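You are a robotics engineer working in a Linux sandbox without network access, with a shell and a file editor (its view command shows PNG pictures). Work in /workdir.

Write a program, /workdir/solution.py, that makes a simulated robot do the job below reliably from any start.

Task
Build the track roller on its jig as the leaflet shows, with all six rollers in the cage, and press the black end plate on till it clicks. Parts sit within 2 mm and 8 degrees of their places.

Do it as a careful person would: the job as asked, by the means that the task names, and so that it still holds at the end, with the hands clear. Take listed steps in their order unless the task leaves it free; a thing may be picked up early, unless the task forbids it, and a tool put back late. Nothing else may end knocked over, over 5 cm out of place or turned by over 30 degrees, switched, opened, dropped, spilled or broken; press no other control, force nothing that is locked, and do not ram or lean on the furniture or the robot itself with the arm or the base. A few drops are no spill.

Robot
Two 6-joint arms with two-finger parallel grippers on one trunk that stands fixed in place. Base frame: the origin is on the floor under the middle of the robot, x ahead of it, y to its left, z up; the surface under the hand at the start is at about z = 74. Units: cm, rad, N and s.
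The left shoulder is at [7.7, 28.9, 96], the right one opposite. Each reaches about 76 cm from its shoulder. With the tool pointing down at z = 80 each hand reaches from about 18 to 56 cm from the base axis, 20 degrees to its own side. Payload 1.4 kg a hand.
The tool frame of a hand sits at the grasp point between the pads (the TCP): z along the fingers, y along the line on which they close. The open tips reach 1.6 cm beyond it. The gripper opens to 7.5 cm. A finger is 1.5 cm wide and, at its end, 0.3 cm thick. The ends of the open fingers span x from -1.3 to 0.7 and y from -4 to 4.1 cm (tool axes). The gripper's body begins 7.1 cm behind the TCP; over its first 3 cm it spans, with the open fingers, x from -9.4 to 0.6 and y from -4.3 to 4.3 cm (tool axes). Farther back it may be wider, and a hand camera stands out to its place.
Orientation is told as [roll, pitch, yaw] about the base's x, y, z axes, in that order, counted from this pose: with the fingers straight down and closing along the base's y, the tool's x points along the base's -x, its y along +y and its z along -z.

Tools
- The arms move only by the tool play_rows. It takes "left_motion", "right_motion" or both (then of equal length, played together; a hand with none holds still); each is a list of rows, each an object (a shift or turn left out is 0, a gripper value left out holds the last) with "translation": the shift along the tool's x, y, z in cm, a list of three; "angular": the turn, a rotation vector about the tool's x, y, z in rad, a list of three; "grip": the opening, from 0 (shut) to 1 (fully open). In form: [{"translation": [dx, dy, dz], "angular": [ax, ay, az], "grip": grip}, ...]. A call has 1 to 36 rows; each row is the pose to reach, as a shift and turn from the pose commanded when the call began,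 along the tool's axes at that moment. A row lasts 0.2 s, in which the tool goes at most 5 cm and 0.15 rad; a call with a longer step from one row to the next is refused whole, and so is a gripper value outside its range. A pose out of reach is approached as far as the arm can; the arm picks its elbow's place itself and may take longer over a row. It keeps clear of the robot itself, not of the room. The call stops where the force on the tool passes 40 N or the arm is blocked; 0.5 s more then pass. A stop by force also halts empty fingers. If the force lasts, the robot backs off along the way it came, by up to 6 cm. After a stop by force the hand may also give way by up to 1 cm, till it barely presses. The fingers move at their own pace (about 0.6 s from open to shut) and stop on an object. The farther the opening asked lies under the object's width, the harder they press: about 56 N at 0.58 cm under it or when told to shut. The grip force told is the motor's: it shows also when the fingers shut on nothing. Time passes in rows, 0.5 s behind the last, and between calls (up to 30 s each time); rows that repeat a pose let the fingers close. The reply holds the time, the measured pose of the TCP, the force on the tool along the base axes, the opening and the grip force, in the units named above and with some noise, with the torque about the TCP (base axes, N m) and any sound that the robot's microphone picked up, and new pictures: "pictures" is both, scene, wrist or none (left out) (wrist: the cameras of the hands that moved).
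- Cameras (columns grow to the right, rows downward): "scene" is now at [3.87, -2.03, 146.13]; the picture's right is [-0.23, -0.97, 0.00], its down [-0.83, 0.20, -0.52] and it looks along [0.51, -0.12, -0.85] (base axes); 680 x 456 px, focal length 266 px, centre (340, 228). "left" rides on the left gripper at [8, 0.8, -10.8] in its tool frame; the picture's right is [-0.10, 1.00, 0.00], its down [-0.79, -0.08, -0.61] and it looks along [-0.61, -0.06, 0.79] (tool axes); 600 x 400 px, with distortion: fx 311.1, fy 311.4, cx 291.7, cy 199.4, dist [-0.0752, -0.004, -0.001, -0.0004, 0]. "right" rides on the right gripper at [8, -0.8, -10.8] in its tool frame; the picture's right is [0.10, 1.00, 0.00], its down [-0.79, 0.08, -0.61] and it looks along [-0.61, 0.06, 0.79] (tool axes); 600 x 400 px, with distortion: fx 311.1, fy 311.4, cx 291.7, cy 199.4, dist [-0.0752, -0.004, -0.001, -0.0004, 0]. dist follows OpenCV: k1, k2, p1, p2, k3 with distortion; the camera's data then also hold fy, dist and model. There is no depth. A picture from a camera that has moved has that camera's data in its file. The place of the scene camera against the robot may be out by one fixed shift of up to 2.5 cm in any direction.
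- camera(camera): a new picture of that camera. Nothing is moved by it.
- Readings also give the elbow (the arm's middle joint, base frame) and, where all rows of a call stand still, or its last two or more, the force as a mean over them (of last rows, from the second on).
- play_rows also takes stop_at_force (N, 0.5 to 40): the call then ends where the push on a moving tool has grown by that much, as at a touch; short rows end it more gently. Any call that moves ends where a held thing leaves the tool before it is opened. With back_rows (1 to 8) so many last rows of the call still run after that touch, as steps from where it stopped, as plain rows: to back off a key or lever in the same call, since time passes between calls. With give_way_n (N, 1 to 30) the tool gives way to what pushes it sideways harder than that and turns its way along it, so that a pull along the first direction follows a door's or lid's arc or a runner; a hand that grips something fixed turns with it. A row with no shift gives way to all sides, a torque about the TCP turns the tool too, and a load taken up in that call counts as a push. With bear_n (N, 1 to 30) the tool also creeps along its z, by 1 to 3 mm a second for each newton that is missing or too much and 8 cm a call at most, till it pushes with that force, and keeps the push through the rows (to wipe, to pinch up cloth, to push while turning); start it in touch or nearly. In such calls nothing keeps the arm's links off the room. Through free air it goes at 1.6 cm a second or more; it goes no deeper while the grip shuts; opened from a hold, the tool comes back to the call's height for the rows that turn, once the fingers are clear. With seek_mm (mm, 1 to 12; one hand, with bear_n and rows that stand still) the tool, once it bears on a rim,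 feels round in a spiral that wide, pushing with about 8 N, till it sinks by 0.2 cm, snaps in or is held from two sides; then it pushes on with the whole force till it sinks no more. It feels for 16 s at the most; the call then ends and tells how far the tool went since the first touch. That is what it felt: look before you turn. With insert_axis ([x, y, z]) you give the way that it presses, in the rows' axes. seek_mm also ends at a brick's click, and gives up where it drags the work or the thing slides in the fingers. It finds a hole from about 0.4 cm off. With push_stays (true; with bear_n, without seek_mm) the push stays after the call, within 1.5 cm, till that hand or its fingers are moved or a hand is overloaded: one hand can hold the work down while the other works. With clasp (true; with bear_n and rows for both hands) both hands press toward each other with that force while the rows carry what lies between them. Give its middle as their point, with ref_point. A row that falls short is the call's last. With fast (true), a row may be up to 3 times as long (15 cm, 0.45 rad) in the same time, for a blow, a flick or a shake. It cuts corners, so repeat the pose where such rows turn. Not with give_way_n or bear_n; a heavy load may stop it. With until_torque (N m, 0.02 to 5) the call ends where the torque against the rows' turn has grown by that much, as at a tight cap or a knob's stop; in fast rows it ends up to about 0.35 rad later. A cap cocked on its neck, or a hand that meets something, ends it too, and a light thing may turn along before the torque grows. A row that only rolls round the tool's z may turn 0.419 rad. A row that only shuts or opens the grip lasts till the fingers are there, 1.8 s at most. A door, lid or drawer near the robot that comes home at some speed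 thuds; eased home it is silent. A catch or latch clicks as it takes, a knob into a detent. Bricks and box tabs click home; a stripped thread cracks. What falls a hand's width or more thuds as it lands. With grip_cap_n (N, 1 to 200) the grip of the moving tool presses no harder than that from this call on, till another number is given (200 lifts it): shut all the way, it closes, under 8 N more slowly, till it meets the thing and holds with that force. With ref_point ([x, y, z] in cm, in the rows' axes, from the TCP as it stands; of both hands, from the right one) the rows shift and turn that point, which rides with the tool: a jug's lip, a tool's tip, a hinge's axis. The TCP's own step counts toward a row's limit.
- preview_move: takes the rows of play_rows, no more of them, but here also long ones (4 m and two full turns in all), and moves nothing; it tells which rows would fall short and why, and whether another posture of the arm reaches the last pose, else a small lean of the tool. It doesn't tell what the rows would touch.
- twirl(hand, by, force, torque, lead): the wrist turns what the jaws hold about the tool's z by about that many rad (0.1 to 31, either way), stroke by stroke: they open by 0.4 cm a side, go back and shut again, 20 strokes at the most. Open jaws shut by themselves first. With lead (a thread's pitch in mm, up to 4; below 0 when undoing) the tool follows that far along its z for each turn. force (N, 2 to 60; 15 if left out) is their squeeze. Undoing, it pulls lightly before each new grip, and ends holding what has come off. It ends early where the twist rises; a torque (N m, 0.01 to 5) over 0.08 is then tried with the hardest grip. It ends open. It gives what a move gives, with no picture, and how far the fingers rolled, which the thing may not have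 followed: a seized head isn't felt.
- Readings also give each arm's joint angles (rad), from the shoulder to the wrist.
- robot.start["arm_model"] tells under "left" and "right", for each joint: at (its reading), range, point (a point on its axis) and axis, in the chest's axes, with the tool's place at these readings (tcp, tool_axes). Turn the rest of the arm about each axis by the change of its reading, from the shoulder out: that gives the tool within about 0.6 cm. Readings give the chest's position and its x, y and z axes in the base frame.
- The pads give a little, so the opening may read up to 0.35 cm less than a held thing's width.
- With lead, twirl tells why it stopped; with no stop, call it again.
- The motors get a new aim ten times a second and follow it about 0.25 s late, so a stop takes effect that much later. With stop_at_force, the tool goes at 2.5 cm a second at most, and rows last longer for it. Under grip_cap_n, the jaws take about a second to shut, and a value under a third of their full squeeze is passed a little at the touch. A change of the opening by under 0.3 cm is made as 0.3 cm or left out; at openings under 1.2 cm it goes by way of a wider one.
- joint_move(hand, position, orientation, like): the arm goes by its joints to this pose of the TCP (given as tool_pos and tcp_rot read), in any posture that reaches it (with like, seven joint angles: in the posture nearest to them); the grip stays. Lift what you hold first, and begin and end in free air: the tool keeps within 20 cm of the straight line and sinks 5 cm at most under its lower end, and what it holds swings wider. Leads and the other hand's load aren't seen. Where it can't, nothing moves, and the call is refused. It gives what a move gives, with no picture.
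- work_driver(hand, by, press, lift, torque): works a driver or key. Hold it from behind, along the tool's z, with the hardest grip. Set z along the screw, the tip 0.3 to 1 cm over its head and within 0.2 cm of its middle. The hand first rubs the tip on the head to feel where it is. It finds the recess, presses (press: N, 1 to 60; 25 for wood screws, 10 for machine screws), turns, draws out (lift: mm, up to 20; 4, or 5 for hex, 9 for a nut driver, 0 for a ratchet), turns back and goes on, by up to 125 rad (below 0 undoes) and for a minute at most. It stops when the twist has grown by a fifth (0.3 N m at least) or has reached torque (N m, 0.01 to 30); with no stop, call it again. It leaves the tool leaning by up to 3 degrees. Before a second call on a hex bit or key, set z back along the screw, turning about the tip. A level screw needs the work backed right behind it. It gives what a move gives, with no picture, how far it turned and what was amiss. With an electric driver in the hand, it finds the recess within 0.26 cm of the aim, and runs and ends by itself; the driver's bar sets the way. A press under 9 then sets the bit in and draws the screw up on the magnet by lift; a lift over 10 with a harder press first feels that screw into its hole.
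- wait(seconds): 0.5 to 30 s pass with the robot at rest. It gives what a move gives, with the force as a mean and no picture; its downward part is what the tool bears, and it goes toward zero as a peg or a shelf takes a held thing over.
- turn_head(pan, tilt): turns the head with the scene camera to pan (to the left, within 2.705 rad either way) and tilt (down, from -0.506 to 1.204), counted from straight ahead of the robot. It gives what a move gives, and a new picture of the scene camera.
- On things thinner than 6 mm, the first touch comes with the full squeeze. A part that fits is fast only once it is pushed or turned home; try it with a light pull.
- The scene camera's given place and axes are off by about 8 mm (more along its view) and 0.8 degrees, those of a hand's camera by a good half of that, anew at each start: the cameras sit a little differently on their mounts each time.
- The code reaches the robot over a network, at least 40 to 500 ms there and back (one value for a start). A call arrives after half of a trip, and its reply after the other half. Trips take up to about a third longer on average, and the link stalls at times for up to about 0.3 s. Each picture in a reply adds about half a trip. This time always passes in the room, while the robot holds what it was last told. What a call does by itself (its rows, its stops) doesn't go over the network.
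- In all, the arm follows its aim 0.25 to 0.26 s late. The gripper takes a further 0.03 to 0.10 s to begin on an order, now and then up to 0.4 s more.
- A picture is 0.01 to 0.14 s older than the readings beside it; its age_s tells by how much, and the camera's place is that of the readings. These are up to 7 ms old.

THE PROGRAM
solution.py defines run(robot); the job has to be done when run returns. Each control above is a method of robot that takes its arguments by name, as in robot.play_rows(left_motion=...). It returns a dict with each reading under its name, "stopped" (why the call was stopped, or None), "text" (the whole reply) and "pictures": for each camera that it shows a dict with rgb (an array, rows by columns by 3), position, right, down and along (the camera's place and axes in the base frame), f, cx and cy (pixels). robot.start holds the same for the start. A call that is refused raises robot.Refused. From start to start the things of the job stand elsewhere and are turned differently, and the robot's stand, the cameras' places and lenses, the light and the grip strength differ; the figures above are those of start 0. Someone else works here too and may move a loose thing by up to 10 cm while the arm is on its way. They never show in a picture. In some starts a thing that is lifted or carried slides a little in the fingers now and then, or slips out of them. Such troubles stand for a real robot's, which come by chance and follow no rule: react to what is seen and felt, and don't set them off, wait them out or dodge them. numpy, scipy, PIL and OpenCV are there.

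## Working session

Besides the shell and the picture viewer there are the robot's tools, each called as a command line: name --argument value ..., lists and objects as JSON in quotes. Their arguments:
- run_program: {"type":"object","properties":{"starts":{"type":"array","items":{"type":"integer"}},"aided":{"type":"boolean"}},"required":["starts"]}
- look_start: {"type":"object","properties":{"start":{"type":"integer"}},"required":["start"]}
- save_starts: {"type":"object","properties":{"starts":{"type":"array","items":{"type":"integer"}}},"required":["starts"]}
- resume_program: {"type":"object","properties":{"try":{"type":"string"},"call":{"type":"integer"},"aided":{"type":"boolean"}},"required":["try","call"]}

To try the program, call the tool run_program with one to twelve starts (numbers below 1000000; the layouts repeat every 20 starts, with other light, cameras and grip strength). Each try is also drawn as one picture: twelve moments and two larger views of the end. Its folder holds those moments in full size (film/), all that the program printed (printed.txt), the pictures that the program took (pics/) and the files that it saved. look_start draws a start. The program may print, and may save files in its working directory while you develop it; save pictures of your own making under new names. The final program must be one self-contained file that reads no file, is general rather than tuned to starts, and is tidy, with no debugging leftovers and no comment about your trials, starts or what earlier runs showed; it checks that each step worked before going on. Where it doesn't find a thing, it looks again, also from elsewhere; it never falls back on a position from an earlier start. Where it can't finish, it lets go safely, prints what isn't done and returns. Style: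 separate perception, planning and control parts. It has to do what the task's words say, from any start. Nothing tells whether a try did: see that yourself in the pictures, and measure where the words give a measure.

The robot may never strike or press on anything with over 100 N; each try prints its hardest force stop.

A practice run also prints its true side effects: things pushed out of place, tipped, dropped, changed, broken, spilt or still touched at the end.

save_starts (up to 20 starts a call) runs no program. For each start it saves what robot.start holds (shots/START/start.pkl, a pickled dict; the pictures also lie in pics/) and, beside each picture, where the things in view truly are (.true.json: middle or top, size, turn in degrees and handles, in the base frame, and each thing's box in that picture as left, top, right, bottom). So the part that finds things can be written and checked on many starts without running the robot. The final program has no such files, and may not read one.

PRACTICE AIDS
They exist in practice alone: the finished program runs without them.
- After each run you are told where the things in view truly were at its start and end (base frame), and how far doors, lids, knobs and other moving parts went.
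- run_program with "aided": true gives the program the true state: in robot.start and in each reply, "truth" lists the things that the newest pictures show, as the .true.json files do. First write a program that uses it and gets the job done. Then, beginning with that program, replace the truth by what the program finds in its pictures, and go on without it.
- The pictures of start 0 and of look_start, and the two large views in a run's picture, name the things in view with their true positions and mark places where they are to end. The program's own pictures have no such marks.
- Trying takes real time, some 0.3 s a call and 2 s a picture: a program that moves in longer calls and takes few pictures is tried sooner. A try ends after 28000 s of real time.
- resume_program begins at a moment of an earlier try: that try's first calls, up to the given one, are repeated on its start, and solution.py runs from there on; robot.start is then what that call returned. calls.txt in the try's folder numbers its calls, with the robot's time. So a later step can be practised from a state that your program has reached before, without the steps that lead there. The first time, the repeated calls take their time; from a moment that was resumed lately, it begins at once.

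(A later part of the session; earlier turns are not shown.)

```bash
cd /workdir; cat src/h_job.py
```

```text
class Mover:
    """Gets the hands about. One works at a time, while the other is parked."""

    def __init__(self, hands, bench):
        self.hands, self.bench, self.hand = hands, bench, None
        self.planner = Planner(bench, {side: hand.model for side, hand in hands.items()})

    @property
    def side(self):
        return self.hand and self.hand.side

    def use(self, side):
        if side != self.side:
            self.park()
            self.hand = self.hands[side]
        return self.hand

    def park(self):
        if self.hand:
            self.go(self.hand.rest)
            self.hand = None

    def go(self, angles):
        hand = self.hand
        hand.follow(self.planner.route(hand.side, hand.arm.goal, angles, hand.arm.width, hand.load))

    def approach(self, tool, opening=None):
        """Travels to a pose and comes down into it, with the fingers set to opening if given."""
        self.go(self.hand.above(self.hand.angles(tool)))
        if opening is not None:
            self.hand.open(opening)
        self.hand.enter(tool)

    def poise(self, side, tool, height, opening):
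        """Brings a hand down into a pose, after checking on its place from a height above it."""
        hand, above = self.use(side), shift(height * Z) @ tool
        self.approach(above, opening)
        self.look()
        hand.settle(above, 0.08)
        hand.stroke(tool)
        return hand

    def look(self):
        """A view from where the hand is. If it shows the jig, the arm's model learns from it."""
        hand = self.hand
        picture = hand.picture()
        fit = sight_jig(hand.view(picture), self.bench, bodies([hand.carried] if hand.load else []))
        if fit and fit.seen > 0.45 and fit.support > 0.7:
            hand.model.learn(picture[1], self.bench.jig, fit)
        return hand.view(picture)

    def look_at(self, point, reach=0.0, without=None, avoid=()):
        """A steep, close view of a point, not from the places in avoid; None if out of reach."""
        side, tool = self.planner.viewpoint(point, reach, self.side, without, avoid)
        if side is None:
            return None
        self.use(side)
        self.approach(tool, FULL_OPENING)
        return self.look()

# ======================================================================================
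# Control: looking for things
# ======================================================================================


class Stuck(Exception):
    """The job can't go on."""


class Head:
    """The head camera. Its first sight of the jig sets the room's frame."""

    AIMS = ((0.0, 1.1), (0.3, 1.0), (-0.3, 1.0), (0.0, 0.9))

    def __init__(self, robot):
        self.robot, self.error = robot, np.eye(4)

    def view(self, pan, tilt):
        picture = self.robot.turn_head(pan=pan, tilt=tilt)["pictures"]["scene"]
        return View(picture, self.error @ stated_pose(picture))

    def first_look(self):
        """The bench, as the first view that has the jig in it shows it."""
        for aim in self.AIMS:
            view = self.view(*aim)
            seen = find_jig(view)
            if seen is not None:
                seen = seen @ turn(2, np.pi * (seen[0, 0] < 0))
                jig = upright(np.r_[place_of(seen)[:2], TABLE], heading_of(seen))
                self.error = jig @ invert(seen)
                view.pose = self.error @ view.pose
                return Bench(view, jig)
        raise Stuck("the jig is not to be seen")


class Scout:
    """Finds the parts on the bench, and checks those on the jig."""

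    def __init__(self, head, mover):
        self.head, self.mover, self.bench = head, mover, mover.bench
        self.rng = np.random.default_rng(0)

    def tour(self, side, count):
        """Pictures of the jig from all round."""
        hand, pictures = self.mover.use(side), []
        hand.open(FULL_OPENING)
        for tool in self.mover.planner.tour(side, count, self.rng):
            self.mover.approach(tool)
            pictures.append(hand.picture())
        return pictures

    def calibrate(self, side):
        """Learns where a hand truly is from a tour round the jig. Gives the tour's views."""
        hand, jig, pictures = self.mover.hands[side], self.bench.jig, []
        for _ in range(3):
            pictures += self.tour(side, 10)
            mount = find_fingers([picture for picture, _, _ in pictures], hand.model.bare_mount)
            if mount is not None:
                break
        else:
            raise Stuck(f"the {side} camera doesn't show its fingers")
        hand.model.bare_mount = mount
        for picture in pictures:
            fit = sight_jig_roughly(hand.view(picture), jig, anywhere=not hand.model.sights)
            if fit:
                hand.model.learn(picture[1], jig, fit)
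        dbg('calibrated', side, len(hand.model.sights), np.std([step_between(jig, hand.model.camera(q) @ s) for q, s, w in hand.model.sights], 0) * [10, 10, 10, 57, 57, 57]) #dbg
        if len(hand.model.sights) < 5:
            raise Stuck(f"the {side} camera doesn't show the jig")
        return [hand.view(picture) for picture in pictures]

    def examine(self, thing):
        """Looks at a suspected part from close by. Gives the part, or None if it isn't there.
        One that couldn't be taken may only seem to stand upright."""
        bench = self.bench
        view = self.mover.look_at(thing.foot + thing.kind.height * Z, without=thing, avoid=bench.vain_looks(thing))
        bench.forget(thing)
        if view is None:
            return None
        found = recognise(view, bench, thing, 2.0)
        if found and found.kind is not FALLEN_ROLLER and bench.failures_at(found.foot) > 1:
            closer = self.pinpoint(found)
            if closer and lean_of(closer.pose) > 0.3:
                return closer
        if found:
            bench.confirm(found)
        else:
            bench.refuted.append((thing, view.eye))
        bench.review(view, thing.foot)
        return found

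    def survey_from_head(self, aims):
        self.mover.park()
        for aim in aims:
            self.bench.survey(TopView([self.head.view(*aim)], (44, 0), 48))

    def searches(self):
        """Searches ever more thoroughly. Yields how good a suspect is then worth a look."""
        yield 0.5
        self.survey_from_head(Head.AIMS[:1])
        yield 0.35
        for point in self.mover.planner.sweep():
            view = self.mover.look_at(point)
            if view:
                self.bench.survey(TopView([view], point, 18))
                yield 0.4
        for side, hand in self.mover.hands.items():
            self.bench.survey_jig([hand.view(picture) for picture in self.tour(side, 8)])
            yield 0.35
        self.survey_from_head(Head.AIMS[1:3])
        yield from (0.25, 0.15, 0.08)

    def find(self, kind):
        """A loose part of the kind, seen from close by."""
        found = self.trace()
        if found and (found.askew or found.part is kind):
            return found
        for least in self.searches():
            for _ in range(4):
                things = self.bench.likeliest(kind)
                found = things and self.bench.credit(things[0]) > least and self.examine(things[0])
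                if found:
                    return found
        found = self.rummage(kind, self.bench.axis)
        if found:
            return found
        raise Stuck(f"no {kind.name} is to be found")

    def trace(self):
        """Looks for the lost part where it left the fingers. Gives it, or None."""
        bench = self.bench
        lost, bench.lost = bench.lost, None
        if lost is None:
            return None
        if apart(lost.middle, bench.axis) < 6:
            return self.rummage(lost.part, bench.axis)
        return (self.examine(Thing(lost.part, upright(bench.ground(lost.middle))))
                or self.rummage(lost.part, lost.middle))

    def rummage(self, kind, point):
        """A part that lies in whatever way near the point, or None."""
        bench, reach = self.bench, 7 if kind is ROLLER else 11
        search = self.search_round(kind, point, reach)
        for _ in range(4 if search else 0):
            guess, found = search.best(point, reach), None
            if guess.score < 0.03:
                break
            ground = bench.ground(guess.middle)
            flat = guess.middle[2] - ground[2] < kind.height / 2 + 0.3
            if flat and (kind is ROLLER or lean_of(guess.pose) < 0.3):
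                found = self.examine(Thing(kind, upright(ground)))
            if found is None and (kind is ROLLER or guess.askew or not flat):
                found = self.pinpoint(guess)
            if found and bench.failures_at(found.foot) < 3:
                return found
        return None

    def pinpoint(self, guess):
        """The part that close views from all round show about where the guess has it, or None."""
        search = self.search_round(guess.kind, guess.middle, 1.2)
        found = search and search.best(guess.middle, 1.2)
        return found if found and found.score > 0.1 else None

    def search_round(self, kind, point, reach):
        views = list(self.views_round(point, 4, reach))
        dbg(search=dict(kind=kind.name, point=point, reach=reach, poses=[v.pose for v in views], jig=self.bench.jig, block=self.bench.block, built=[(t.kind.name, t.pose) for t in self.bench.built])) #dbg
        return Rummage(views, self.bench, kind) if views else None

    def views_round(self, point, count, reach=0.0, tied=False):
        """Steep views of a point from different sides, tied to the jig where they show it.
        tied: leave out the others."""
        bench, eyes = self.bench, []
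        for _ in range(count):
            view = self.mover.look_at(np.r_[point[:2], TABLE + 5], reach, avoid=eyes)
            if view is None:
                return
            eyes.append(view.eye)
            jig = sight_jig(view, bench)
            if jig:
                view.pose = bench.jig @ invert(jig.pose) @ view.pose
                if not bench.missing(TYRE):
                    bench.turn_cage(sight_cage(view, bench.jig, bench))
            if jig or not tied:
                yield view

    def inspect(self, kind):
        """The part that is on the jig at or over one of its seats, or None. That a roller
        stands proud has to show in two views."""
        amiss = []
        for view in self.views_round(self.bench.axis, 3, tied=True):
            seats = self.bench.seats(kind)
            found = sight_work(view, self.bench, kind, seats)
            if found and is_seated(found, seats):
                return found
            amiss += [found] if found else []
        twice = [thing for thing in amiss if sum(apart(thing.foot, other.foot) < 0.4 for other in amiss) > 1]
        return next(iter(twice if kind is ROLLER else amiss), None)

    def recount(self):
        """Looks at all rollers again, and strikes out those not seen to be seated."""
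        doubtful = [thing for thing in self.bench.built if thing.kind is ROLLER]
        for view in self.views_round(self.bench.axis, 3, tied=True):
            for roller in list(doubtful):
                found = sight_work(view, self.bench, ROLLER, [roller.pose])
                if found and is_seated(found, [roller.pose]):
                    doubtful.remove(roller)
            if not doubtful:
                break
        self.bench.built = [thing for thing in self.bench.built if thing not in doubtful]
        self.bench.lost = next(iter(doubtful), None)

# ======================================================================================
# Control: handling parts
# ======================================================================================


class Handler:
    """Takes parts, puts them down, fits them on the jig and presses them home."""

    def __init__(self, mover):
        self.mover, self.bench = mover, mover.bench

    @property
    def hand(self):
        return self.mover.hand

    def aim_at(self, thing, tilt):
        """Brings the open fingers over a part, by sight. Gives the pose for gripping it, and
        the fingers' offset from there."""
        hand, kind, known = self.hand, thing.kind, thing.foot
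        grasp = grasp_pose(kind, known, heading_of(thing.pose), tilt)
        above = (kind.height - kind.grip_height + 0.9) * way_up(grasp)
        self.mover.approach(shift(above) @ grasp, kind.opening)
        for attempt in range(4):
            view = hand.view() if attempt else self.mover.look()
            pose = relocate(view, self.bench, thing)
            if pose is None:
                self.bench.failures.append(known)
                raise Mishap(f"the {kind.name} is no longer there")
            thing.pose = triangulate(view, pose, known)
            grasp = grasp_pose(kind, thing.foot, heading_of(thing.pose), tilt)
            dbg('  off', 10 * (place_of(hand.tool) - place_of(grasp) - above)) #dbg
            if apart(place_of(hand.tool), place_of(grasp) + above) < 0.1 + 0.03 * attempt:
                break
            hand.settle(shift(above) @ grasp, 0.07)
        return grasp, above

    def take(self, thing, move):
        """Grips a part, notes how it sits in the fingers, and lifts it."""
        hand, kind, (yaw, tilt) = self.mover.use(move.side), thing.kind, move.take
        dbg('TAKE', kind.name, thing.foot, move.side, round(move.cost, 1), np.degrees(move.take), np.degrees(move.put)) #dbg
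        thing.pose = upright(thing.foot, yaw)
        grasp, above = self.aim_at(thing, tilt)
        hand.stroke(grasp, slant=above * (1, 1, 0))
        hand.move_fingers(0)
        dbg('  shut', hand.arm.width, 10 * (place_of(hand.tool) - place_of(grasp))) #dbg
        if not -0.45 < hand.arm.width - kind.grip_width < 0.25:
            hand.open(kind.opening)
            self.bench.failures.append(thing.foot)
            raise Mishap(f"the fingers missed the {kind.name}")
        hand.load = Thing(kind, invert(hand.tool) @ thing.pose)
        hand.load.pose[1, 3] = 0
        if kind is not FALLEN_ROLLER:
            self.note_load(hand.view(), False)
        self.bench.forget(thing)
        self.bench.lost = None
        hand.rise(kind.height + 0.5)

    def note_load(self, view, loose):
        """Notes how the view shows the held part to sit in the fingers. Tells whether it does."""
        hand = self.hand
        pose = sight_load(view, hand.load.kind, hand.carried.pose, loose, bodies(self.bench.built))
        if pose is not None:
            hand.load.pose = invert(hand.tool) @ pose
        return pose is not None

    def set_down(self, move):
        """Puts the held part on the table, standing it up if the move is meant to."""
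        hand, (yaw, tilt) = self.hand, move.put
        kind, spot = hand.load.kind, place_of(move.goal)
        if tilt == move.take[1]:
            tool = upright(spot, yaw) @ invert(hand.load.pose)
        else:
            kind, tool = ROLLER, righted_pose(move.take[1], spot, yaw, tilt)
        self.mover.approach(shift(1.0 * Z) @ tool)
        hand.stroke(shift(-0.15 * Z) @ tool, 0.2)
        dbg('  down', spot, 10 * (place_of(hand.tool) - place_of(tool))) #dbg
        hand.view() #dbg
        hand.open(kind.opening)
        self.bench.confirm(Thing(kind, upright(spot, yaw), sure=True))
        hand.rise(kind.height + 1.0)

    def rescue(self, thing):
        """Lifts a part from where it lies awkwardly, and puts it on the table. Tells whether
        there is a way to."""
        kind, (side, grasp) = thing.part, self.mover.planner.rescue(thing)
        if side is None:
            return False
        hand = self.mover.poise(side, grasp, kind.radius + 1.0, rescue_opening(kind))
        self.bench.lose(thing)
        hand.view() #dbg
        hand.move_fingers(0)
        dbg('RESCUE', thing.kind.name, side, 'shut', hand.arm.width, 10 * (place_of(hand.tool) - place_of(grasp))) #dbg
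        hand.view() #dbg
        if hand.arm.width < 2 * kind.radius - 0.6:
            hand.open(rescue_opening(kind))
            raise Mishap(f"the fingers missed the {thing.kind.name}")
        hand.load = Thing(kind, invert(hand.tool) @ thing.as_part.pose)
        hand.rise(kind.radius + 2.5)
        self.unload()
        return True

    def shove(self, thing):
        """Pushes a roller out of a tight spot. Tells whether there is a way to."""
        side, stroke = self.mover.planner.shoving(thing)
        if side is None:
            return False
        hand, way = self.mover.poise(side, stroke[0], 2.0, 0), place_of(stroke[1] - stroke[0])
        self.bench.lose(thing, 0.7 * way)
        dbg('SHOVE', thing.kind.name, side, thing.middle - self.bench.axis, way) #dbg
        hand.view() #dbg
        hand.follow(list(hand.angles(shift(np.linspace(0 * Z, way, 25)) @ stroke[0])), 0.0)
        hand.view() #dbg
        hand.rise(3.0)
        return True

    def unload(self):
        """Puts the held part on a free spot, where it may still have to tip onto its foot."""
        hand, kind = self.hand, self.hand.load.kind
        tool = self.mover.planner.unloading(hand.side, hand.load)
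        if tool is None:
            raise Stuck(f"there is no room for the {kind.name}")
        self.mover.approach(shift(1.0 * Z) @ tool)
        hand.stroke(shift(-0.1 * Z) @ tool, 0.2)
        self.bench.lost = hand.carried
        dbg('  unload', np.degrees(lean_of(hand.carried.pose)), hand.carried.middle) #dbg
        hand.view() #dbg
        hand.open(rescue_opening(kind))
        hand.rise(2 * kind.radius + 1.0)

    def align(self, goal, loose):
        """Brings the held part just above the work, by sight. Gives the tool's pose with
        the part at the goal."""
        hand, bench, kind = self.hand, self.bench, self.hand.load.kind
        above = (TABLE + kind.entry + 0.55 - goal[2, 3]) * Z
        self.mover.approach(shift(above + (0.9 if kind is ROLLER else 0.3) * Z) @ goal @ invert(hand.load.pose))
        turned, seen = 0.0, False
        for attempt in range(6):
            view = hand.view() if attempt or not loose else self.mover.look()
            seen |= self.note_load(view, loose and not seen)
            if attempt > 1 and not seen:
                raise Mishap(f"the {kind.name} sits awry in the fingers")
            jig = sight_jig(view, bench, bodies([hand.carried]))
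            frame = jig.pose if jig else bench.jig
            if kind is ROLLER:
                turned = sight_cage(view, frame, bench, bodies([hand.carried])) or turned
                tyre = sight_tyre(view, frame, bodies([hand.carried, bench.built[0]]))
                frame = shift((0.4 if jig else 1.0) * tyre) @ frame
            wanted = frame @ turn(2, turned) @ invert(bench.jig) @ goal
            tool = wanted @ invert(hand.load.pose)
            off = place_of(invert(wanted) @ hand.carried.pose)
            dbg('  off', 10 * off) #dbg
            if attempt and seen and np.hypot(*off[:2]) < 0.04 + 0.015 * attempt:
                break
            hand.settle(shift(frame[:3, :3] @ above) @ tool)
        return tool

    def lower(self, tool):
        """Lowers the held part into the work, a little at a time. Tells whether it went in."""
        hand, kind = self.hand, self.hand.load.kind
        depth = kind.entry - kind.seat - kind.fall
        for height in np.r_[np.arange(depth - 0.7, 0.3, -1.1), 0]:
            hand.stroke(shift(height * Z) @ tool)
            short = place_of(hand.tool) - place_of(tool) - height * Z
            dbg('  in', height, 10 * short, hand.arm.reply[hand.side + '_contact_force']) #dbg
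            allowed = 0.5 if height else 0.28 if kind is ROLLER else 0.65
            if short[2] > allowed or np.hypot(*short[:2]) > 0.45:
                return False
        return True

    def feel_height(self):
        """Tells by sight how far a roller that was held up is above the rim. If it rests on
        the rim, that shows how far along the line of sight it sits in the fingers."""
        hand = self.hand
        view = hand.view()
        self.note_load(view, False)
        jig = sight_jig(view, self.bench, bodies([hand.carried]))
        if jig is None:
            return 0.0
        pose = hand.carried.pose
        foot = place_of(invert(jig.pose) @ pose)
        gap = foot[2] - (ROLLER.entry - 0.04)
        dbg('  felt', 10 * gap, foot) #dbg
        if -0.2 < gap < 0.6:
            sight = carry(pose, ROLLER.height * Z) - view.eye
            hand.load.pose = invert(hand.tool) @ shift(-gap * sight / sight[2]) @ pose
        return gap if np.hypot(*foot[:2]) < TYRE.radius else 0.0

    def let_go(self):
        """Opens the fingers. Tells whether the part is down: a roller that hasn't dropped into
        its pocket is caught again."""
        hand, part = self.hand, self.hand.carried
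        self.bench.lost = part
        hand.open(release_opening(part.kind))
        if part.kind is ROLLER:
            hand.rise(0.35)
            hand.move_fingers(0)
            dbg('  caught', hand.arm.width, 10 * (place_of(hand.tool)[2] - TABLE)) #dbg
            if hand.arm.width > ROLLER.grip_width - 0.4:
                hand.load = Thing(ROLLER, invert(hand.tool) @ part.pose)
        return hand.load is None

    def insert(self, move):
        """Fits the held part on the jig and lets go of it."""
        hand, kind, loose = self.hand, self.hand.load.kind, True
        for offset in ((0, 0), (0, 0), (0.1, 0), (-0.1, 0), (0, 0.12), (0, -0.12)):
            goal = upright(place_of(move.goal), move.put[0]) @ shift([*offset, 0])
            loose = self.lower(self.align(goal, loose)) or kind is ROLLER and self.feel_height() < -0.4
            if loose and self.let_go():
                hand.rise(3.0)
                return
            hand.rise(TABLE + kind.entry + 1.5 - (hand.aim @ hand.load.pose)[2, 3])
        raise Mishap(f"the {kind.name} doesn't go in")

    def press(self, force):
        """Presses the end plate down with the fingertips."""
        side, tool = self.mover.planner.pressing(self.mover.side)
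        if side is None:
            raise Stuck("the end plate can't be reached from above")
        hand = self.mover.poise(side, tool, 1.3, PRESS_OPENING)
        dbg('  touch', 10 * (place_of(hand.tool) - place_of(tool)), hand.arm.reply[hand.side + '_contact_force']) #dbg
        hand.arm.press(force, 2.0)

    def free_hand(self):
        """After a mishap: lifts the hand clear, and puts down what it still holds."""
        hand = self.hand
        if hand is None:
            return
        if hand.load and not hand.holds:
            self.bench.lost, hand.load = hand.carried, None
        hand.rise(2.5)
        if hand.load:
            self.unload()

# ======================================================================================
# The job
# ======================================================================================


class Job:
    """The leaflet's steps, each checked, and tried again if it went wrong."""

    def __init__(self, robot):
        hands = {side: Hand(robot, side) for side in ("right", "left")}
        for hand in hands.values():
            hand.follow(hand.arm.rows_between(hand.arm.goal, hand.rest, 2.5))
        head = Head(robot)
        self.bench = head.first_look()
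        self.mover = Mover(hands, self.bench)
        self.planner = self.mover.planner
        self.scout, self.handler = Scout(head, self.mover), Handler(self.mover)
        self.clicks_before = 0

    def persist(self, step, *arguments):
        """Repeats a step until it tells that it is done."""
        trouble = None
        for _ in range(12):
            try:
                if trouble:
                    self.handler.free_hand()
                trouble = None
                if step(*arguments):
                    return
            except Mishap as mishap:
                trouble = mishap
                if self.mover.hand:
                    self.planner.failures[self.mover.side].append(self.mover.hand.errand)
                dbg('MISHAP', mishap) #dbg
        raise Stuck(trouble or "a step keeps on failing")

    def calibrate(self):
        views = [view for side in self.mover.hands for view in self.scout.calibrate(side)[::2]]
        self.bench.survey_jig(views)
        return True

    def put_aside(self, thing, hemmed_in=()):
        """Moves a part to where it is easier to take, and stands it up if it has fallen. If
        no usual grip will do, other remedies take turns."""
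        bench, handler = self.bench, self.handler
        failures, move = bench.failures_at(thing.foot), Move(np.inf)
        if thing.askew:
            bench.lost = thing
        elif failures < 4:
            if thing.kind is FALLEN_ROLLER:
                move = self.planner.righting(thing)
            if move.cost > Planner.TOO_COSTLY:
                move = self.planner.relay(thing, self.mover.side)
        if move.side:
            handler.take(thing, move)
            handler.set_down(move)
            return
        bench.failures.append(thing.foot)
        remedies = [partial(self.make_room, hemmed_in=hemmed_in), handler.rescue, handler.shove]
        first = failures // 2 + thing.as_part.askew
        if not any(remedies[(first + k) % 3](thing) for k in range(3)):
            raise Mishap(f"the {thing.kind.name} is out of reach")

    def make_room(self, thing, hemmed_in):
        """Puts aside the nearest neighbour of a part, but none of those that are hemmed in
        themselves. Tells whether there is one."""
        hemmed_in += (thing,)
        gaps = {other: apart(other.foot, thing.foot) - thing.kind.radius - other.kind.radius
                for other in self.bench.obstacles() if other not in hemmed_in}
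        if min(gaps.values(), default=np.inf) > 5:
            return False
        found = self.scout.examine(min(gaps, key=gaps.get))
        if found:
            self.put_aside(found, hemmed_in)
        return True

    def clear_jig(self):
        """Moves away a roller that is in the way of the work. Done when there is none."""
        found = self.scout.trace()
        if found and found.askew:
            self.put_aside(found)
            return False
        for thing in self.bench.loose:
            near = apart(thing.foot, self.bench.axis) < 7.5
            if near and thing.part is ROLLER and self.bench.credit(thing) > 0.45:
                found = self.scout.examine(thing)
                if found:
                    self.put_aside(found)
                return False
        return True

    def mount(self, kind):
        """Brings a part a step nearer to its seat. Done when it is seen to sit there."""
        bench, thing = self.bench, None
        if bench.lost and apart(bench.lost.middle, bench.axis) < 6:
            thing = self.scout.inspect(kind)
            if thing and is_seated(thing, bench.seats(kind)):
                bench.build_in(thing)
                return True
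            if thing:
                bench.confirm(thing)
        thing = thing or self.scout.find(kind)
        move = self.planner.mounting(thing, self.mover.side)
        if move.cost > Planner.TOO_COSTLY:
            self.put_aside(thing)
        else:
            self.handler.take(thing, move)
            self.handler.insert(move)
        return False

    def fill_cage(self):
        """Done when a last look shows a roller in every pocket."""
        while self.bench.missing(ROLLER):
            self.persist(self.mount, ROLLER)
        self.scout.recount()
        return not self.bench.missing(ROLLER)

    def press_home(self):
        """Done when the end plate has clicked and is seen in its seat."""
        for _ in range(3):
            self.handler.press(PRESS_FORCE)
            if self.clicks() > self.clicks_before:
                plate = self.scout.inspect(END_PLATE)
                if plate and is_seated(plate, self.bench.seats(END_PLATE)):
                    return True
                raise Stuck("the end plate isn't in its seat")
        raise Stuck("the end plate doesn't click")

    def clicks(self):
        return sum(hand.arm.clicks for hand in self.mover.hands.values())

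    def build(self):
        self.persist(self.calibrate)
        self.persist(self.clear_jig)
        for kind in (RACE, CAGE, TYRE):
            self.persist(self.mount, kind)
        self.persist(self.fill_cage)
        self.clicks_before = self.clicks()
        self.persist(self.mount, END_PLATE)
        self.persist(self.press_home)

    def withdraw(self):
        """Puts down what is held and takes the hands away from the work."""
        self.handler.free_hand()
        self.mover.park()
        return True

    def undone(self):
        missing = [f"{self.bench.missing(kind)} x {kind.name}" for kind in PARTS if self.bench.missing(kind)]
        return f"not fitted: {', '.join(missing)}" if missing else "the end plate is not pressed home"


def run(robot):
    try:
        job = Job(robot)
    except (Stuck, Mishap) as trouble:
        print(f"Nothing is done: {trouble}.")
        return
    try:
        job.build()
        print("The track roller is built.")
    except Stuck as trouble:
        print(f"Not done: {trouble}; {job.undone()}.")
    try:
        job.persist(job.withdraw)
    except Stuck as trouble:
        print(f"The hands are not clear: {trouble}.")
```

```bash
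cd /workdir; cat src/a_geometry.py src/f_plan.py
```

```text
"""Builds the track roller on its jig: race, cage, tyre, six rollers, end plate.

Lengths are in cm and angles in rad. Poses are 4 x 4 matrices. The room's frame is
the base frame, tied to the jig, so that both arms and all cameras agree on it.
"""
from dataclasses import dataclass
from functools import cached_property, partial
from itertools import product

import cv2
import numpy as np
from scipy import ndimage
from scipy.optimize import least_squares
from scipy.spatial.transform import Rotation

# ======================================================================================
# Geometry
# ======================================================================================

X, Y, Z = np.eye(3)
TABLE = 74.0
FINGERS_DOWN = np.diag([-1.0, 1.0, -1.0, 1.0])


def shift(offset):
    """The pose(s) that shift by offset."""
    offset = np.asarray(offset, float)
    pose = np.zeros(offset.shape[:-1] + (4, 4)) + np.eye(4)
    pose[..., :3, 3] = offset
    return pose


def turn(axis, angle):
    """The pose(s) that turn about coordinate axis 0, 1 or 2."""
    angle = np.asarray(angle, float)
    pose = np.zeros(angle.shape + (4, 4)) + np.eye(4)
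    i, j = (axis + 1) % 3, (axis + 2) % 3
    pose[..., i, i] = pose[..., j, j] = np.cos(angle)
    pose[..., j, i] = np.sin(angle)
    pose[..., i, j] = -np.sin(angle)
    return pose


def nudge(step):
    """The pose made of a shift, step[:3], and a rotation vector, step[3:]."""
    pose = shift(step[:3])
    pose[:3, :3] = cv2.Rodrigues(np.array(step[3:], float))[0]
    return pose


def swivel(point, rotation):
    """The pose that turns about a point."""
    return shift(point) @ rotation @ shift(-point)


def step_between(start, end):
    """The step for which start @ nudge(step) is end."""
    change = invert(start) @ end
    return np.r_[change[:3, 3], Rotation.from_matrix(change[:3, :3]).as_rotvec()]


def invert(pose):
    return np.linalg.inv(pose)


def carry(pose, points):
    """Points, given in the frame of pose, in the frame that pose is given in."""
    return np.asarray(points, float) @ pose[:3, :3].T + pose[:3, 3]


def carried(poses, points):
    """For each of many poses, the points that ride with it."""
    return points @ poses[:, :3, :3].swapaxes(1, 2) + place_of(poses)[:, None]


def place_of(pose):
    return pose[..., :3, 3]


def heading_of(pose):
    return float(np.arctan2(pose[1, 0], pose[0, 0]))


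def lean_of(pose):
    """The angle between the z axis of pose and the vertical."""
    return float(np.arccos(np.clip(pose[2, 2], -1, 1)))


def upright(point, yaw=0.0):
    return shift(point) @ turn(2, yaw)


def hand_pose(point, yaw, tilt):
    """The tool at point, fingers down, then tilted away from its camera and turned."""
    return shift(point) @ turn(2, yaw) @ turn(1, -np.asarray(tilt)) @ FINGERS_DOWN


def spoke(angle):
    """Level unit vector(s) at the given angle(s)."""
    angle = np.asarray(angle, float)
    return np.stack([np.cos(angle), np.sin(angle), np.zeros_like(angle)], -1)


def unit(vectors):
    return vectors / (np.linalg.norm(vectors, axis=-1, keepdims=True) + 1e-12)


def wrap(angle, period=2 * np.pi):
    return (angle + period / 2) % period - period / 2


def grid_of(*choices):
    """All combinations of the choices, as one flat array for each."""
    return [values.ravel() for values in np.meshgrid(*choices)]


def apart(a, b):
    """The level distance between points."""
    return np.linalg.norm(np.asarray(a)[..., :2] - np.asarray(b)[..., :2], axis=-1)


def beyond_box(points, half):
    """How far points lie outside a level rectangle about the origin; below zero inside."""
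    over = np.abs(np.asarray(points)[..., :2]) - half
    return np.linalg.norm(np.maximum(over, 0), axis=-1) + np.minimum(over.max(-1), 0)


class Kinematics:
    """One arm's chain. Its six angles count from the arm standing straight up."""

    AXES = (2, 1, 1, 1, 0, 2)
    REPORTED = [0, 1, 3, 4, 5, 6]
    LEAST_BEND = 0.47

    def __init__(self, start, side):
        model = start["arm_model"][side]
        chest = np.array(start["chest position"], float)
        points = np.array(model["point"])[self.REPORTED] + chest
        axes = unit(np.array(model["axis"])[self.REPORTED])
        tool = shift(chest + model["tcp"])
        tool[:3, :3] = Rotation.from_matrix(np.array(model["tool_axes"]).T).as_matrix()
        wrist = points[4] + axes[4] * ((points[5] - points[4]) @ axes[4])
        self.base = np.r_[points[0, :2], points[1, 2]]
        self.shoulder = float(apart(points[1], points[0]))
        self.upper = np.linalg.norm(points[2] - points[1])
        self.fore = np.linalg.norm(points[3] - points[2])
        self.link = np.linalg.norm(wrist - points[3])
        self.wrist = carry(invert(tool), wrist)
        angles = self.angles(tool)
        frames = self.frames(angles)
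        sense = np.array([np.sign(frames[j][:3, a] @ axes[j]) for j, a in enumerate(self.AXES)])
        room = (np.array(model["range"]) - np.array(model["at"])[:, None])[self.REPORTED]
        self.limits = np.sort(angles[:, None] + sense[:, None] * room, axis=1)
        self.limits[2, 0] = max(self.limits[2, 0], self.LEAST_BEND)

    def frames(self, angles):
        """The poses of the six joints and of the tool."""
        angles = np.asarray(angles, float)
        offsets = (self.base, self.shoulder * X, self.upper * Z, self.fore * Z,
                   self.link * Z, 0 * Z)
        pose, frames = np.eye(4), []
        for joint, (offset, axis) in enumerate(zip(offsets, self.AXES)):
            pose = pose @ shift(offset) @ turn(axis, angles[..., joint])
            frames.append(pose)
        return frames + [pose @ shift(-self.wrist)]

    def tool(self, angles):
        return self.frames(angles)[-1]

    def angles(self, tool):
        """The joint angles for the tool's pose(s); out of reach, the elbow is straight."""
        wrist = place_of(tool) + tool[..., :3, :3] @ self.wrist - self.base
        swing = np.arctan2(wrist[..., 1], wrist[..., 0])
        local = turn(2, -swing) @ tool
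        pitch = np.arctan2(local[..., 0, 2], local[..., 2, 2]) % (2 * np.pi)
        out = np.hypot(wrist[..., 0], wrist[..., 1]) - self.shoulder - self.link * np.sin(pitch)
        up = wrist[..., 2] - self.link * np.cos(pitch)
        cosine = (out**2 + up**2 - self.upper**2 - self.fore**2) / (2 * self.upper * self.fore)
        bend = np.arccos(np.clip(cosine, -1, 1))
        lift = np.arctan2(out, up) - np.arctan2(self.fore * np.sin(bend),
                                                self.upper + self.fore * np.cos(bend))
        sway = -np.arcsin(np.clip(local[..., 1, 2], -1, 1))
        roll = np.arctan2(local[..., 1, 0], local[..., 1, 1])
        return np.stack([swing, lift, bend, pitch - lift - bend, sway, roll], -1)

    def slack(self, angles):
        """How far the angles keep from the nearest joint limit; below zero beyond it."""
        return np.minimum(angles - self.limits[:, 0], self.limits[:, 1] - angles).min(-1)

    def weight_torques(self, angles):
        """Roughly what gravity asks of each joint, in N m."""
        frames = self.frames(angles)
        at = [place_of(frame) for frame in frames]
        hand = place_of(frames[6] @ shift([-3.5, 0, -9]))
        masses = ((1, 1.4, (at[1] + at[2]) / 2), (2, 0.9, 0.4 * at[2] + 0.6 * at[3]),
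                  (3, 0.4, at[4]), (4, 0.4, at[5]), (5, 0.7, hand))
        torques = np.zeros(np.shape(angles))
        for joint, axis in enumerate(self.AXES):
            for last, mass, centre in masses:
                if last >= joint:
                    moment = np.cross(centre - at[joint], -0.0981 * mass * Z)
                    torques[..., joint] += (moment * frames[joint][..., :3, axis]).sum(-1)
        return torques

# ======================================================================================
# Planning
# ======================================================================================

TILTS = np.radians([-33, -24, -12, 0, 8, 15, 22, 29, 36, 43, 50])
RIGHTING_TILTS = np.radians([(-25, 50), (-21, 53), (-17, 55)])
RISE = 2.5
PRESS_OPENING, PRESS_FORCE = 3.0, 30


def hand_points(opening):
    """Points on the skin of the hand, in the tool's frame, densest at the fingertips. Given
    several openings, the fingers are there at each."""
    points = []
    for z in (TIP, 1.3, 1.0, 0.6, 0.1, -0.5, -1.2, -2.0, -2.7, -3.8, -4.7, -6.0):
        xs = np.linspace(finger_back(z), TIP_FRONT, 4 if z > 0 else 6)
        points += [(x, side * (gap / 2 + depth), z) for x, gap, side, depth
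                   in product(xs, np.atleast_1d(opening), (1, -1), (0, finger_thickness(z)))]
    points += [(x, y, -7.1) for x in (-9.4, -6, -3, TIP_FRONT) for y in (-4.4, -2, 0, 2, 4.4)]
    points += [(x, y, z) for x, z in ((4, -10.1), (8, -10.1), (10.1, -12.2), (9, -15))
               for y in (-2.9, 0, 2.9)]
    points += [(-4.4 + 3.5 * x, 3.5 * y, z) for x, y, _ in spoke(np.arange(8) * np.pi / 4)
               for z in (-13, -18, -23)]
    return np.array(points)


def skin(opening, load=None):
    """Points on the hand and on the part it holds, in the tool's frame."""
    return np.vstack([hand_points(opening)] + ([carry(load.pose, load.kind.skin)] if load else []))


def stand_off(model, tool, points):
    """How far the tool has to move out to pass the platform on its way up or down."""
    spots = model.on_base(tool[None], points)
    return float(np.max((PLATFORM + 2.3 - spots[..., 0])[spots[..., 2] < PLATFORM_TOP + 0.5], initial=0))


def way_up(tools):
    """From where a hand comes down, for each cm of height: from straight above, or along
    its fingers if they lean far back, as they do to reach under something."""
    return np.where(tools[..., 2, :1] > 0.48, tools[..., :3, 2] / tools[..., 2, 2:3], Z)


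def grasp_pose(kind, foot, yaw, tilt):
    """The tool pose(s) that hold a part whose underside is at foot."""
    yaw, tilt = np.broadcast_arrays(yaw, tilt)
    pad = 0.05 + 0.2 * np.clip(tilt / 0.5, -1, 1)
    if kind is FALLEN_ROLLER:
        pad = np.where(tilt <= RIGHTING_TILTS[-1, 0], 0.35, pad - 0.3)
    ahead = TIP * np.sin(tilt) - pad * np.cos(tilt)
    below = TIP * np.cos(tilt) + np.maximum(TIP_FRONT * np.sin(tilt), TIP_BACK * np.sin(tilt))
    return hand_pose(foot - ahead[..., None] * spoke(yaw) + (kind.grip_height + below)[..., None] * Z,
                     yaw, tilt)


def grasp_yaws(kind, pose):
    """The turns of the hand at which the fingers may take a part."""
    if kind.facets:
        return heading_of(pose) + np.arange(kind.facets) * 2 * np.pi / kind.facets
    return np.radians(np.arange(0, 360, 10))


@dataclass
class Move:
    """A way to take a thing and put it down: the arm, its yaw and tilt at either end, and
    where the part is to be."""

    cost: float
    side: str = None
    take: tuple = None
    put: tuple = None
    goal: np.ndarray = None


class Planner:
    """Chooses arms, grasps and paths that keep clear of the bench's things. It shuns poses
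    like those in failures."""

    TOO_COSTLY = 12.0

    def __init__(self, bench, models):
        self.bench, self.models = bench, models
        self.failures = {side: [] for side in models}

    def reach_cost(self, side, tools, rise):
        model = self.models[side]
        angles = model.angles(np.stack([tools, shift(rise * Z) @ tools]))
        slack = model.kin.slack(angles).min(0)
        contorted = 0.5 * angles[0, :, 4] ** 2 + 5 * ramp(-angles[0, :, 1], 0.35, 0.55) * ramp(angles[0, :, 2], 1.9, 2.15)
        return np.where(slack > 0.035, 2 * np.exp(-np.abs(slack) / 0.12) + contorted, np.inf)

    def clearance(self, side, tools, points, without=None):
        """How far the points keep from known solids, and how far above unknown things.
        The robot itself insists on a gap at the platform."""
        spots = carried(tools, points)
        room = np.where(points[:, 2] < -3, spots[..., 2] - TABLE - 0.5, 9).min(1)
        for solid in self.bench.solids(without):
            near = solid.beyond(place_of(tools)) < 18
            if near.any():
                room[near] = np.minimum(room[near], solid.distance(spots[near]).min(1))
        for height in (0, 2.2):
            true, reckoned = off_platform(self.models[side].on_base(shift(height * way_up(tools)) @ tools, points))
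            gap = np.where(points[:, 2] < -4, 1.5, 0.9)
            room = np.minimum(room, np.minimum(true - 0.4, reckoned - gap).min(1))
        heights = self.bench.grid.lookup(self.bench.heights, spots)
        return room, np.where(heights > 0, spots[..., 2] - TABLE - heights, 9).min(1)

    def sight_cost(self, side, tools, point, without=None):
        """Above zero where something stands between the camera and the point."""
        model = self.models[side]
        rays = point + (place_of(tools @ model.mount())[:, None] - point) * np.linspace(0.1, 1, 25)[:, None]
        room = np.min([solid.distance(rays) for solid in self.bench.solids(without)]
                      + [off_platform(rays - model.origin) - 0.5], axis=0)
        return ramp(-room.min(1), -1.0, 0.0)

    def cost(self, side, tools, opening, without=None, rise=6.0):
        """How awkward each pose is for an arm; infinite where it can't be taken."""
        costs = self.reach_cost(side, tools, rise)
        able = np.isfinite(costs)
        if able.any():
            room, headroom = self.clearance(side, tools[able], hand_points(opening), without)
            cramped = 0.8 / (np.clip(room, 0, 2) + 0.1) + 2 * np.maximum(1.5 - headroom, 0)
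            costs[able] += np.where((room > 0.12) & (headroom > -3.5), cramped, np.inf)
        for failed in self.failures[side]:
            alike = np.einsum("nij,ij->n", tools[:, :3, :3], failed[:3, :3]) > 1 + 2 * np.cos(0.4)
            costs += 2.0 * (alike & (apart(place_of(tools), place_of(failed)) < 3.5))
        return costs

    def grasp_costs(self, side, kind, pose, tilts, opening, without=None):
        """For each tilt, the least cost of holding a part at pose, and the yaw for it."""
        yaws = grasp_yaws(kind, pose)
        tools = grasp_pose(kind, place_of(pose), yaws, tilts[:, None]).reshape(-1, 4, 4)
        costs = self.cost(side, tools, opening, without)
        raised = shift(2 * Z) @ tools
        costs += 2 * self.sight_cost(side, raised, place_of(pose) + (kind.height + 1) * Z, without)
        if apart(place_of(pose), self.bench.axis) < 3:
            jig = invert(raised @ self.models[side].mount()) @ self.bench.jig
            costs += 3 * ramp(-jig[:, 1, 3] / jig[:, 2, 3], 0.38, 0.6)
        costs = costs.reshape(len(tilts), -1)
        return costs.min(1), yaws[costs.argmin(1)]

    def mounting(self, thing, last_side=None):
        """The best move of a part onto the jig. A roller is best seen with the hand upright."""
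        kind = thing.kind
        if kind is FALLEN_ROLLER or thing.askew:
            return Move(np.inf)
        goals = [seat @ shift(kind.fall * Z) for seat in self.bench.seats(kind)]
        dislike = np.where(TILTS < 0.55, 3 * np.tan(0.6 + np.clip(TILTS, 0, 0.55)) - 2, np.inf)
        return self.transfer(thing, goals, last_side, dislike if kind is ROLLER else 0)

    def transfer(self, thing, goals, last_side=None, dislike=0):
        """The best move of a thing to one of the goal poses. dislike: a cost for each tilt."""
        best, kind = Move(np.inf), thing.kind
        openings = [release_opening(kind)] + [kind.grip_width] * (kind is ROLLER)
        for side in self.models:
            take, take_yaws = self.grasp_costs(side, kind, thing.pose, TILTS, kind.opening, thing)
            take += 4 * (TILTS - 0.1) ** 2 + dislike + 0.5 * (side != last_side)
            for goal in goals if np.isfinite(take).any() else ():
                put, put_yaws = self.grasp_costs(side, kind, goal, TILTS, openings, thing)
                k = np.argmin(take + put)
                if take[k] + put[k] < best.cost:
                    best = Move(take[k] + put[k], side, (take_yaws[k], TILTS[k]), (put_yaws[k], TILTS[k]), goal)
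        return best

    def righting(self, thing):
        """The best move that stands a fallen roller up, by tilting the hand that holds it."""
        best, (first, last) = Move(np.inf), RIGHTING_TILTS.T
        yaws = np.radians(np.arange(0, 360, 15))
        for side in self.models:
            take, take_yaws = self.grasp_costs(side, FALLEN_ROLLER, thing.pose, first, ROLLER.opening, thing)
            for k in np.flatnonzero(np.isfinite(take)):
                for spot in self.free_spots(thing, 16):
                    tools = righted_pose(first[k], spot, yaws, last[k])
                    put = self.cost(side, tools, ROLLER.opening, thing) + 0.03 * apart(spot, thing.foot)
                    if take[k] + put.min() < best.cost:
                        best = Move(take[k] + put.min(), side, (take_yaws[k], first[k]),
                                    (yaws[put.argmin()], last[k]), upright(spot))
        return best

    def free_spots(self, thing, count):
        """Places on the bare table, within easy reach, with the most room round them."""
        bench = self.bench
        cells = bench.grid.points(TABLE)[::8, ::8]
        room = np.min([bench.distance_to((bench.heights > 0) | bench.scenery)[::8, ::8]]
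                      + [solid.beyond(cells) for solid in bench.solids(thing)], axis=0)
        reach = np.min([np.abs(apart(cells, model.kin.base) - 38) for model in self.models.values()], axis=0)
        fit = ((room > thing.kind.radius + 2.5) & (cells[..., 0] > PLATFORM + 10)
               & (apart(cells, bench.axis) > 11) & (bench.beyond_bay(cells) < -5))
        worth = np.minimum(room, 8) - 0.5 * np.maximum(reach - 4, 0) - 0.1 * apart(cells, thing.foot)
        spots = []
        for spot in cells[fit][np.argsort(-worth[fit])]:
            if len(spots) < count and all(apart(spot, other) > 4 for other in spots + [thing.foot]):
                spots.append(spot)
        return spots

    def relay(self, thing, last_side=None):
        """The best move to a free spot, from where the next one will be easier."""
        goals = []
        for spot in self.free_spots(thing, 16):
            shoulder = min((model.kin.base for model in self.models.values()), key=lambda base: apart(base, spot))
            goals.append(upright(spot, np.arctan2(*(spot - shoulder)[1::-1])))
        if thing.kind is FALLEN_ROLLER:
            goals.sort(key=lambda goal: min(
                self.grasp_costs(side, thing.kind, goal, RIGHTING_TILTS[:, 0], ROLLER.opening, thing)[0].min()
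                for side in self.models))
        return self.transfer(thing, goals[:4], last_side)

    def rescue(self, thing):
        """The arm and tool pose that take a part across its level diameter, however it lies, so
        that a tilt of the hand will set it up. A roller may have to be pinched lengthwise
        instead, or with the edges of the fingers."""
        kind, pose = thing.part, thing.as_part.pose
        small = kind is ROLLER
        turns, tilts, bites, slides = grid_of(
            np.radians(np.arange(0, 360, 10)), np.radians(np.arange(-35, 56, 5)),
            (-0.2, 0, 0.2, 0.4, 0.7), (0, -0.35, 0.35) if small else 0)
        yaws = heading_of(pose) + turns
        axes = pose[:3, 2] @ hand_pose(0 * Z, yaws, tilts)[:, :3, :3]
        skew = np.abs(axes[:, 1])
        lengthwise = (np.abs(np.sin(turns)) > 0.99) & (skew > 0.5) & small
        upright_tilts = np.arctan2(-axes[:, 0], -axes[:, 2])
        dislike = np.select([skew < 0.12, lengthwise], [3 * (upright_tilts - 0.1) ** 2 + 20 * skew, 12], np.inf)
        dislike += np.interp(bites, (-0.2, 0.2, 0.7), (30 if small else np.inf, 3, 0)) + 8 * np.abs(slides)
        grips = carry(pose, np.outer(np.where(lengthwise, kind.height / 2, kind.waist), Z))
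        tools = hand_pose(grips, yaws, tilts) @ shift(np.outer(bites - TIP, Z) + np.outer(slides, X))
        tools, dislike = tools[np.isfinite(dislike)], dislike[np.isfinite(dislike)]
        costs = {side: dislike + self.cost(side, tools, rescue_opening(kind), thing) for side in self.models}
        return self.cheapest(dict.fromkeys(costs, tools), costs)

    def shoving(self, thing):
        """The arm, and the tool's first and last pose, for pushing a roller out of a tight
        spot with the shut fingertips; Nones if there is no way."""
        ways, lengths, sides, turns, tilts = grid_of(
            np.radians(np.arange(0, 360, 12)), (1.3, 3.0, 6.0), (0, -0.5, 0.5, -0.9, 0.9),
            np.arange(4) * np.pi / 2, np.radians([-20, 0, 29]))
        ahead, foot = spoke(ways), self.bench.ground(thing.middle)
        if thing.part is not ROLLER or thing.middle[2] > foot[2] + 1.5:
            return None, None
        track = foot + 0.3 * Z + np.linspace(0, 1, 9)[:, None, None] * lengths[:, None] * ahead
        room = np.min([solid.beyond(track) for solid in self.bench.solids(thing) if solid.top > foot[2]], axis=0)
        free = room.min(0) > min(room[0, 0], 1.0) - 0.1
        dislike = 3 * np.maximum(3 - room[-1], 0) + 0.3 * lengths + 3 * np.abs(sides) + 4 * (tilts - 0.1) ** 2
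        tools = hand_pose(foot + sides[:, None] * np.cross(Z, ahead), ways + turns, tilts) @ shift(-TIP * Z)
        tools = shift(np.outer(0.35 + TIP_FRONT * np.abs(np.sin(tilts)), Z)) @ tools
        strokes = (shift(np.linspace(-1.9, lengths - 1.2, 5)[..., None] * ahead) @ tools)[:, free]
        costs = {side: dislike[free] + np.max([self.cost(side, poses, 0, thing) for poses in strokes], axis=0)
                 for side in self.models}
        return self.cheapest(dict.fromkeys(costs, strokes[[0, -1]].swapaxes(0, 1)), costs)

    def unloading(self, side, load):
        """The tool pose that puts the held part on a free spot, as upright as may be; or None."""
        yaws, tilts = grid_of(np.radians(np.arange(0, 360, 20)), np.radians(np.arange(-70, 76, 2.5)))
        tools = hand_pose(0 * Z, yaws, tilts)
        parts = tools @ load.pose
        hand, part = (carried(*points)[..., 2].min(1) for points in (
            (tools, hand_points(FULL_OPENING)), (parts, load.kind.skin)))
        falls = np.maximum(part - hand + np.where(np.abs(tilts - 0.15) < 0.7, 0.15, 0.9), 0)
        leans = np.arccos(np.clip(parts[:, 2, 2], -1, 1))
        if load.kind is ROLLER:
            leans = np.minimum(leans, np.abs(leans - np.pi / 2) + 0.5)
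        dislike = 10 * leans + 30 * np.maximum(leans - 1.15, 0) + 3 * falls
        tools = shift(np.outer(falls - part, Z) - place_of(parts) * (X + Y)) @ tools
        likely = dislike < dislike.min() + 4
        spots = self.free_spots(Thing(load.kind, upright(self.bench.axis)), 12)
        if not spots:
            return None
        tools = np.vstack([shift(spot) @ tools[likely] for spot in spots])
        costs = np.tile(dislike[likely], len(spots)) + self.cost(side, tools, rescue_opening(load.kind))
        return self.cheapest({side: tools}, {side: costs})[1]

    def pressing(self, last_side=None):
        """The arm and tool pose in which the fingertips stand on the seated end plate."""
        yaws = np.radians(np.arange(0, 360, 10))
        tools = hand_pose(self.bench.axis + (END_PLATE.seat + END_PLATE.height + TIP) * Z, yaws, 0 * yaws)
        costs = {side: self.cost(side, shift(0.6 * Z) @ tools, PRESS_OPENING) + 0.5 * (side != last_side)
                 for side in self.models}
        return self.cheapest(dict.fromkeys(costs, tools), costs)

    @staticmethod
    def cheapest(tools, costs):
        """The arm and pose of the least cost; Nones if no arm can take any."""
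        least, side = min((costs[side].min(initial=np.inf), side) for side in costs)
        return (side, tools[side][costs[side].argmin()]) if np.isfinite(least) else (None, None)

    def sweep(self):
        """Points whose close views cover the job's part of the bench, the nearest first."""
        points = carry(self.bench.jig, [(x, y, 0) for x in (-20, -7, 9) for y in (-17, 0, 17)])
        points[:, 0] = np.maximum(points[:, 0], PLATFORM + 5)
        return [point + 5 * Z for point in points]

    def aimed(self, side, point, yaws, tilts, aims):
        """Tool poses in which the point lies at aims, given in the camera's frame."""
        return hand_pose(point, yaws, tilts) @ shift(-carry(self.models[side].mount(), aims))

    def viewpoint(self, point, reach, last_side=None, without=None, avoid=()):
        """The arm and tool pose for a steep, close look at what is within reach of a point, not
        from the places in avoid."""
        yaws, tilts, slopes, ranges = grid_of(
            np.radians(np.arange(0, 360, 15)), np.radians(np.arange(-25, 51, 12.5)),
            (-0.3, -0.17), max(17.5, 2.2 * reach) + np.array([0, 3.5, 7.5]))
        tools, costs = {}, {}
        for side, model in self.models.items():
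            tools[side] = self.aimed(side, point, yaws, tilts, ranges[:, None] * (Z + np.outer(slopes, Y)))
            eyes = place_of(tools[side] @ model.mount())
            costs[side] = (self.cost(side, tools[side], FULL_OPENING, rise=RISE) + 0.15 * ranges
                           + 3 * apart(eyes, point) / np.maximum(eyes[:, 2] - point[2], 1)
                           + 8 * self.sight_cost(side, tools[side], point, without)
                           + sum(4 * ramp(-np.linalg.norm(eyes - eye, axis=1), -12, -4) for eye in avoid)
                           + 1.5 * (side != last_side))
        return self.cheapest(tools, costs)

    def tour(self, side, count, rng):
        """Tool poses from which the arm's camera sees the jig in many different ways."""
        yaws, tilts, across, down, ranges = rng.uniform(
            (-np.pi, -0.4, -0.35, -0.38, 18), (np.pi, 0.6, 0.35, -0.25, 27), (4000, 5)).T
        aims = unit(np.c_[across, down, np.ones_like(down)]) * ranges[:, None]
        tools = self.aimed(side, self.bench.axis + Z, yaws, tilts, aims)
        tools = tools[self.reach_cost(side, tools, RISE) < 1.5]
        room, headroom = self.clearance(side, tools, hand_points(FULL_OPENING))
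        tools = tools[(room > 3.0) & (headroom > 3.5) & (tools[:, 2, 3] > TABLE + 9)][:count]
        return tools[np.argsort(self.models[side].angles(tools)[:, 5])]

    def route(self, side, start, end, opening, load=None):
        """Joint rows from start to end, lifted over whatever is between. load: the part
        that rides with the tool."""
        model, bench = self.models[side], self.bench
        first, last = model.tool(start), model.tool(end)
        count = int(max(np.abs(end - start).max() / 0.07, 1.2 * np.linalg.norm(place_of(last - first)) / 2.2)) + 2
        angles = np.linspace(start, end, count)
        tools = np.array([model.tool(row) for row in angles])
        points = skin(opening, load)
        spots = carried(tools, points)
        tallest = max([kind.height for kind in PARTS if bench.missing(kind) - (load is not None and kind is load.kind)] + [2.0])
        roof = TABLE + np.maximum(bench.grid.lookup(ndimage.maximum_filter(bench.heights, 11), spots), tallest)
        for solid in bench.solids():
            roof = np.where(solid.beyond(spots) < 2.0, np.maximum(roof, solid.top), roof)
        roof[model.on_base(tools, points)[..., 0].min(0) < PLATFORM + 1.9] = PLATFORM_TOP + 0.8
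        needed = np.maximum(roof + (2.5 if load is None else 1.4) - spots[..., 2], 0).max(1)
        steps = np.abs(np.arange(count) - np.arange(count)[:, None])
        lifts = (needed - 1.0 * np.maximum(steps - 1, 0)).max(1)
        up, down = (np.arange(0, lifts[k], 1.0) for k in (0, -1))
        path = np.vstack([shift(np.outer(up, Z)) @ first, shift(np.outer(lifts, Z)) @ tools,
                          shift(np.outer(down[::-1], Z)) @ last])
        return list(np.clip(model.angles(path), *(model.kin.limits + [0.01, -0.01]).T))[1:]


def release_opening(kind):
    return kind.grip_width + 0.6 if kind is ROLLER else kind.opening


def rescue_opening(kind):
    return min(2 * kind.radius + 2.0, FULL_OPENING)


def righted_pose(first_tilt, spot, yaw, tilt):
    """The tool pose(s) in which a fallen roller, taken at first_tilt, stands on its edge at spot."""
    middle = carry(invert(grasp_pose(FALLEN_ROLLER, 0 * Z, 0.0, first_tilt)), ROLLER.radius * Z)
    lean = np.pi / 2 - (tilt - first_tilt)
    height = ROLLER.height / 2 * np.cos(lean) + ROLLER.radius * np.sin(lean)
    return hand_pose(spot + height * Z + 0 * spoke(yaw), yaw, tilt) @ shift(-middle)
```

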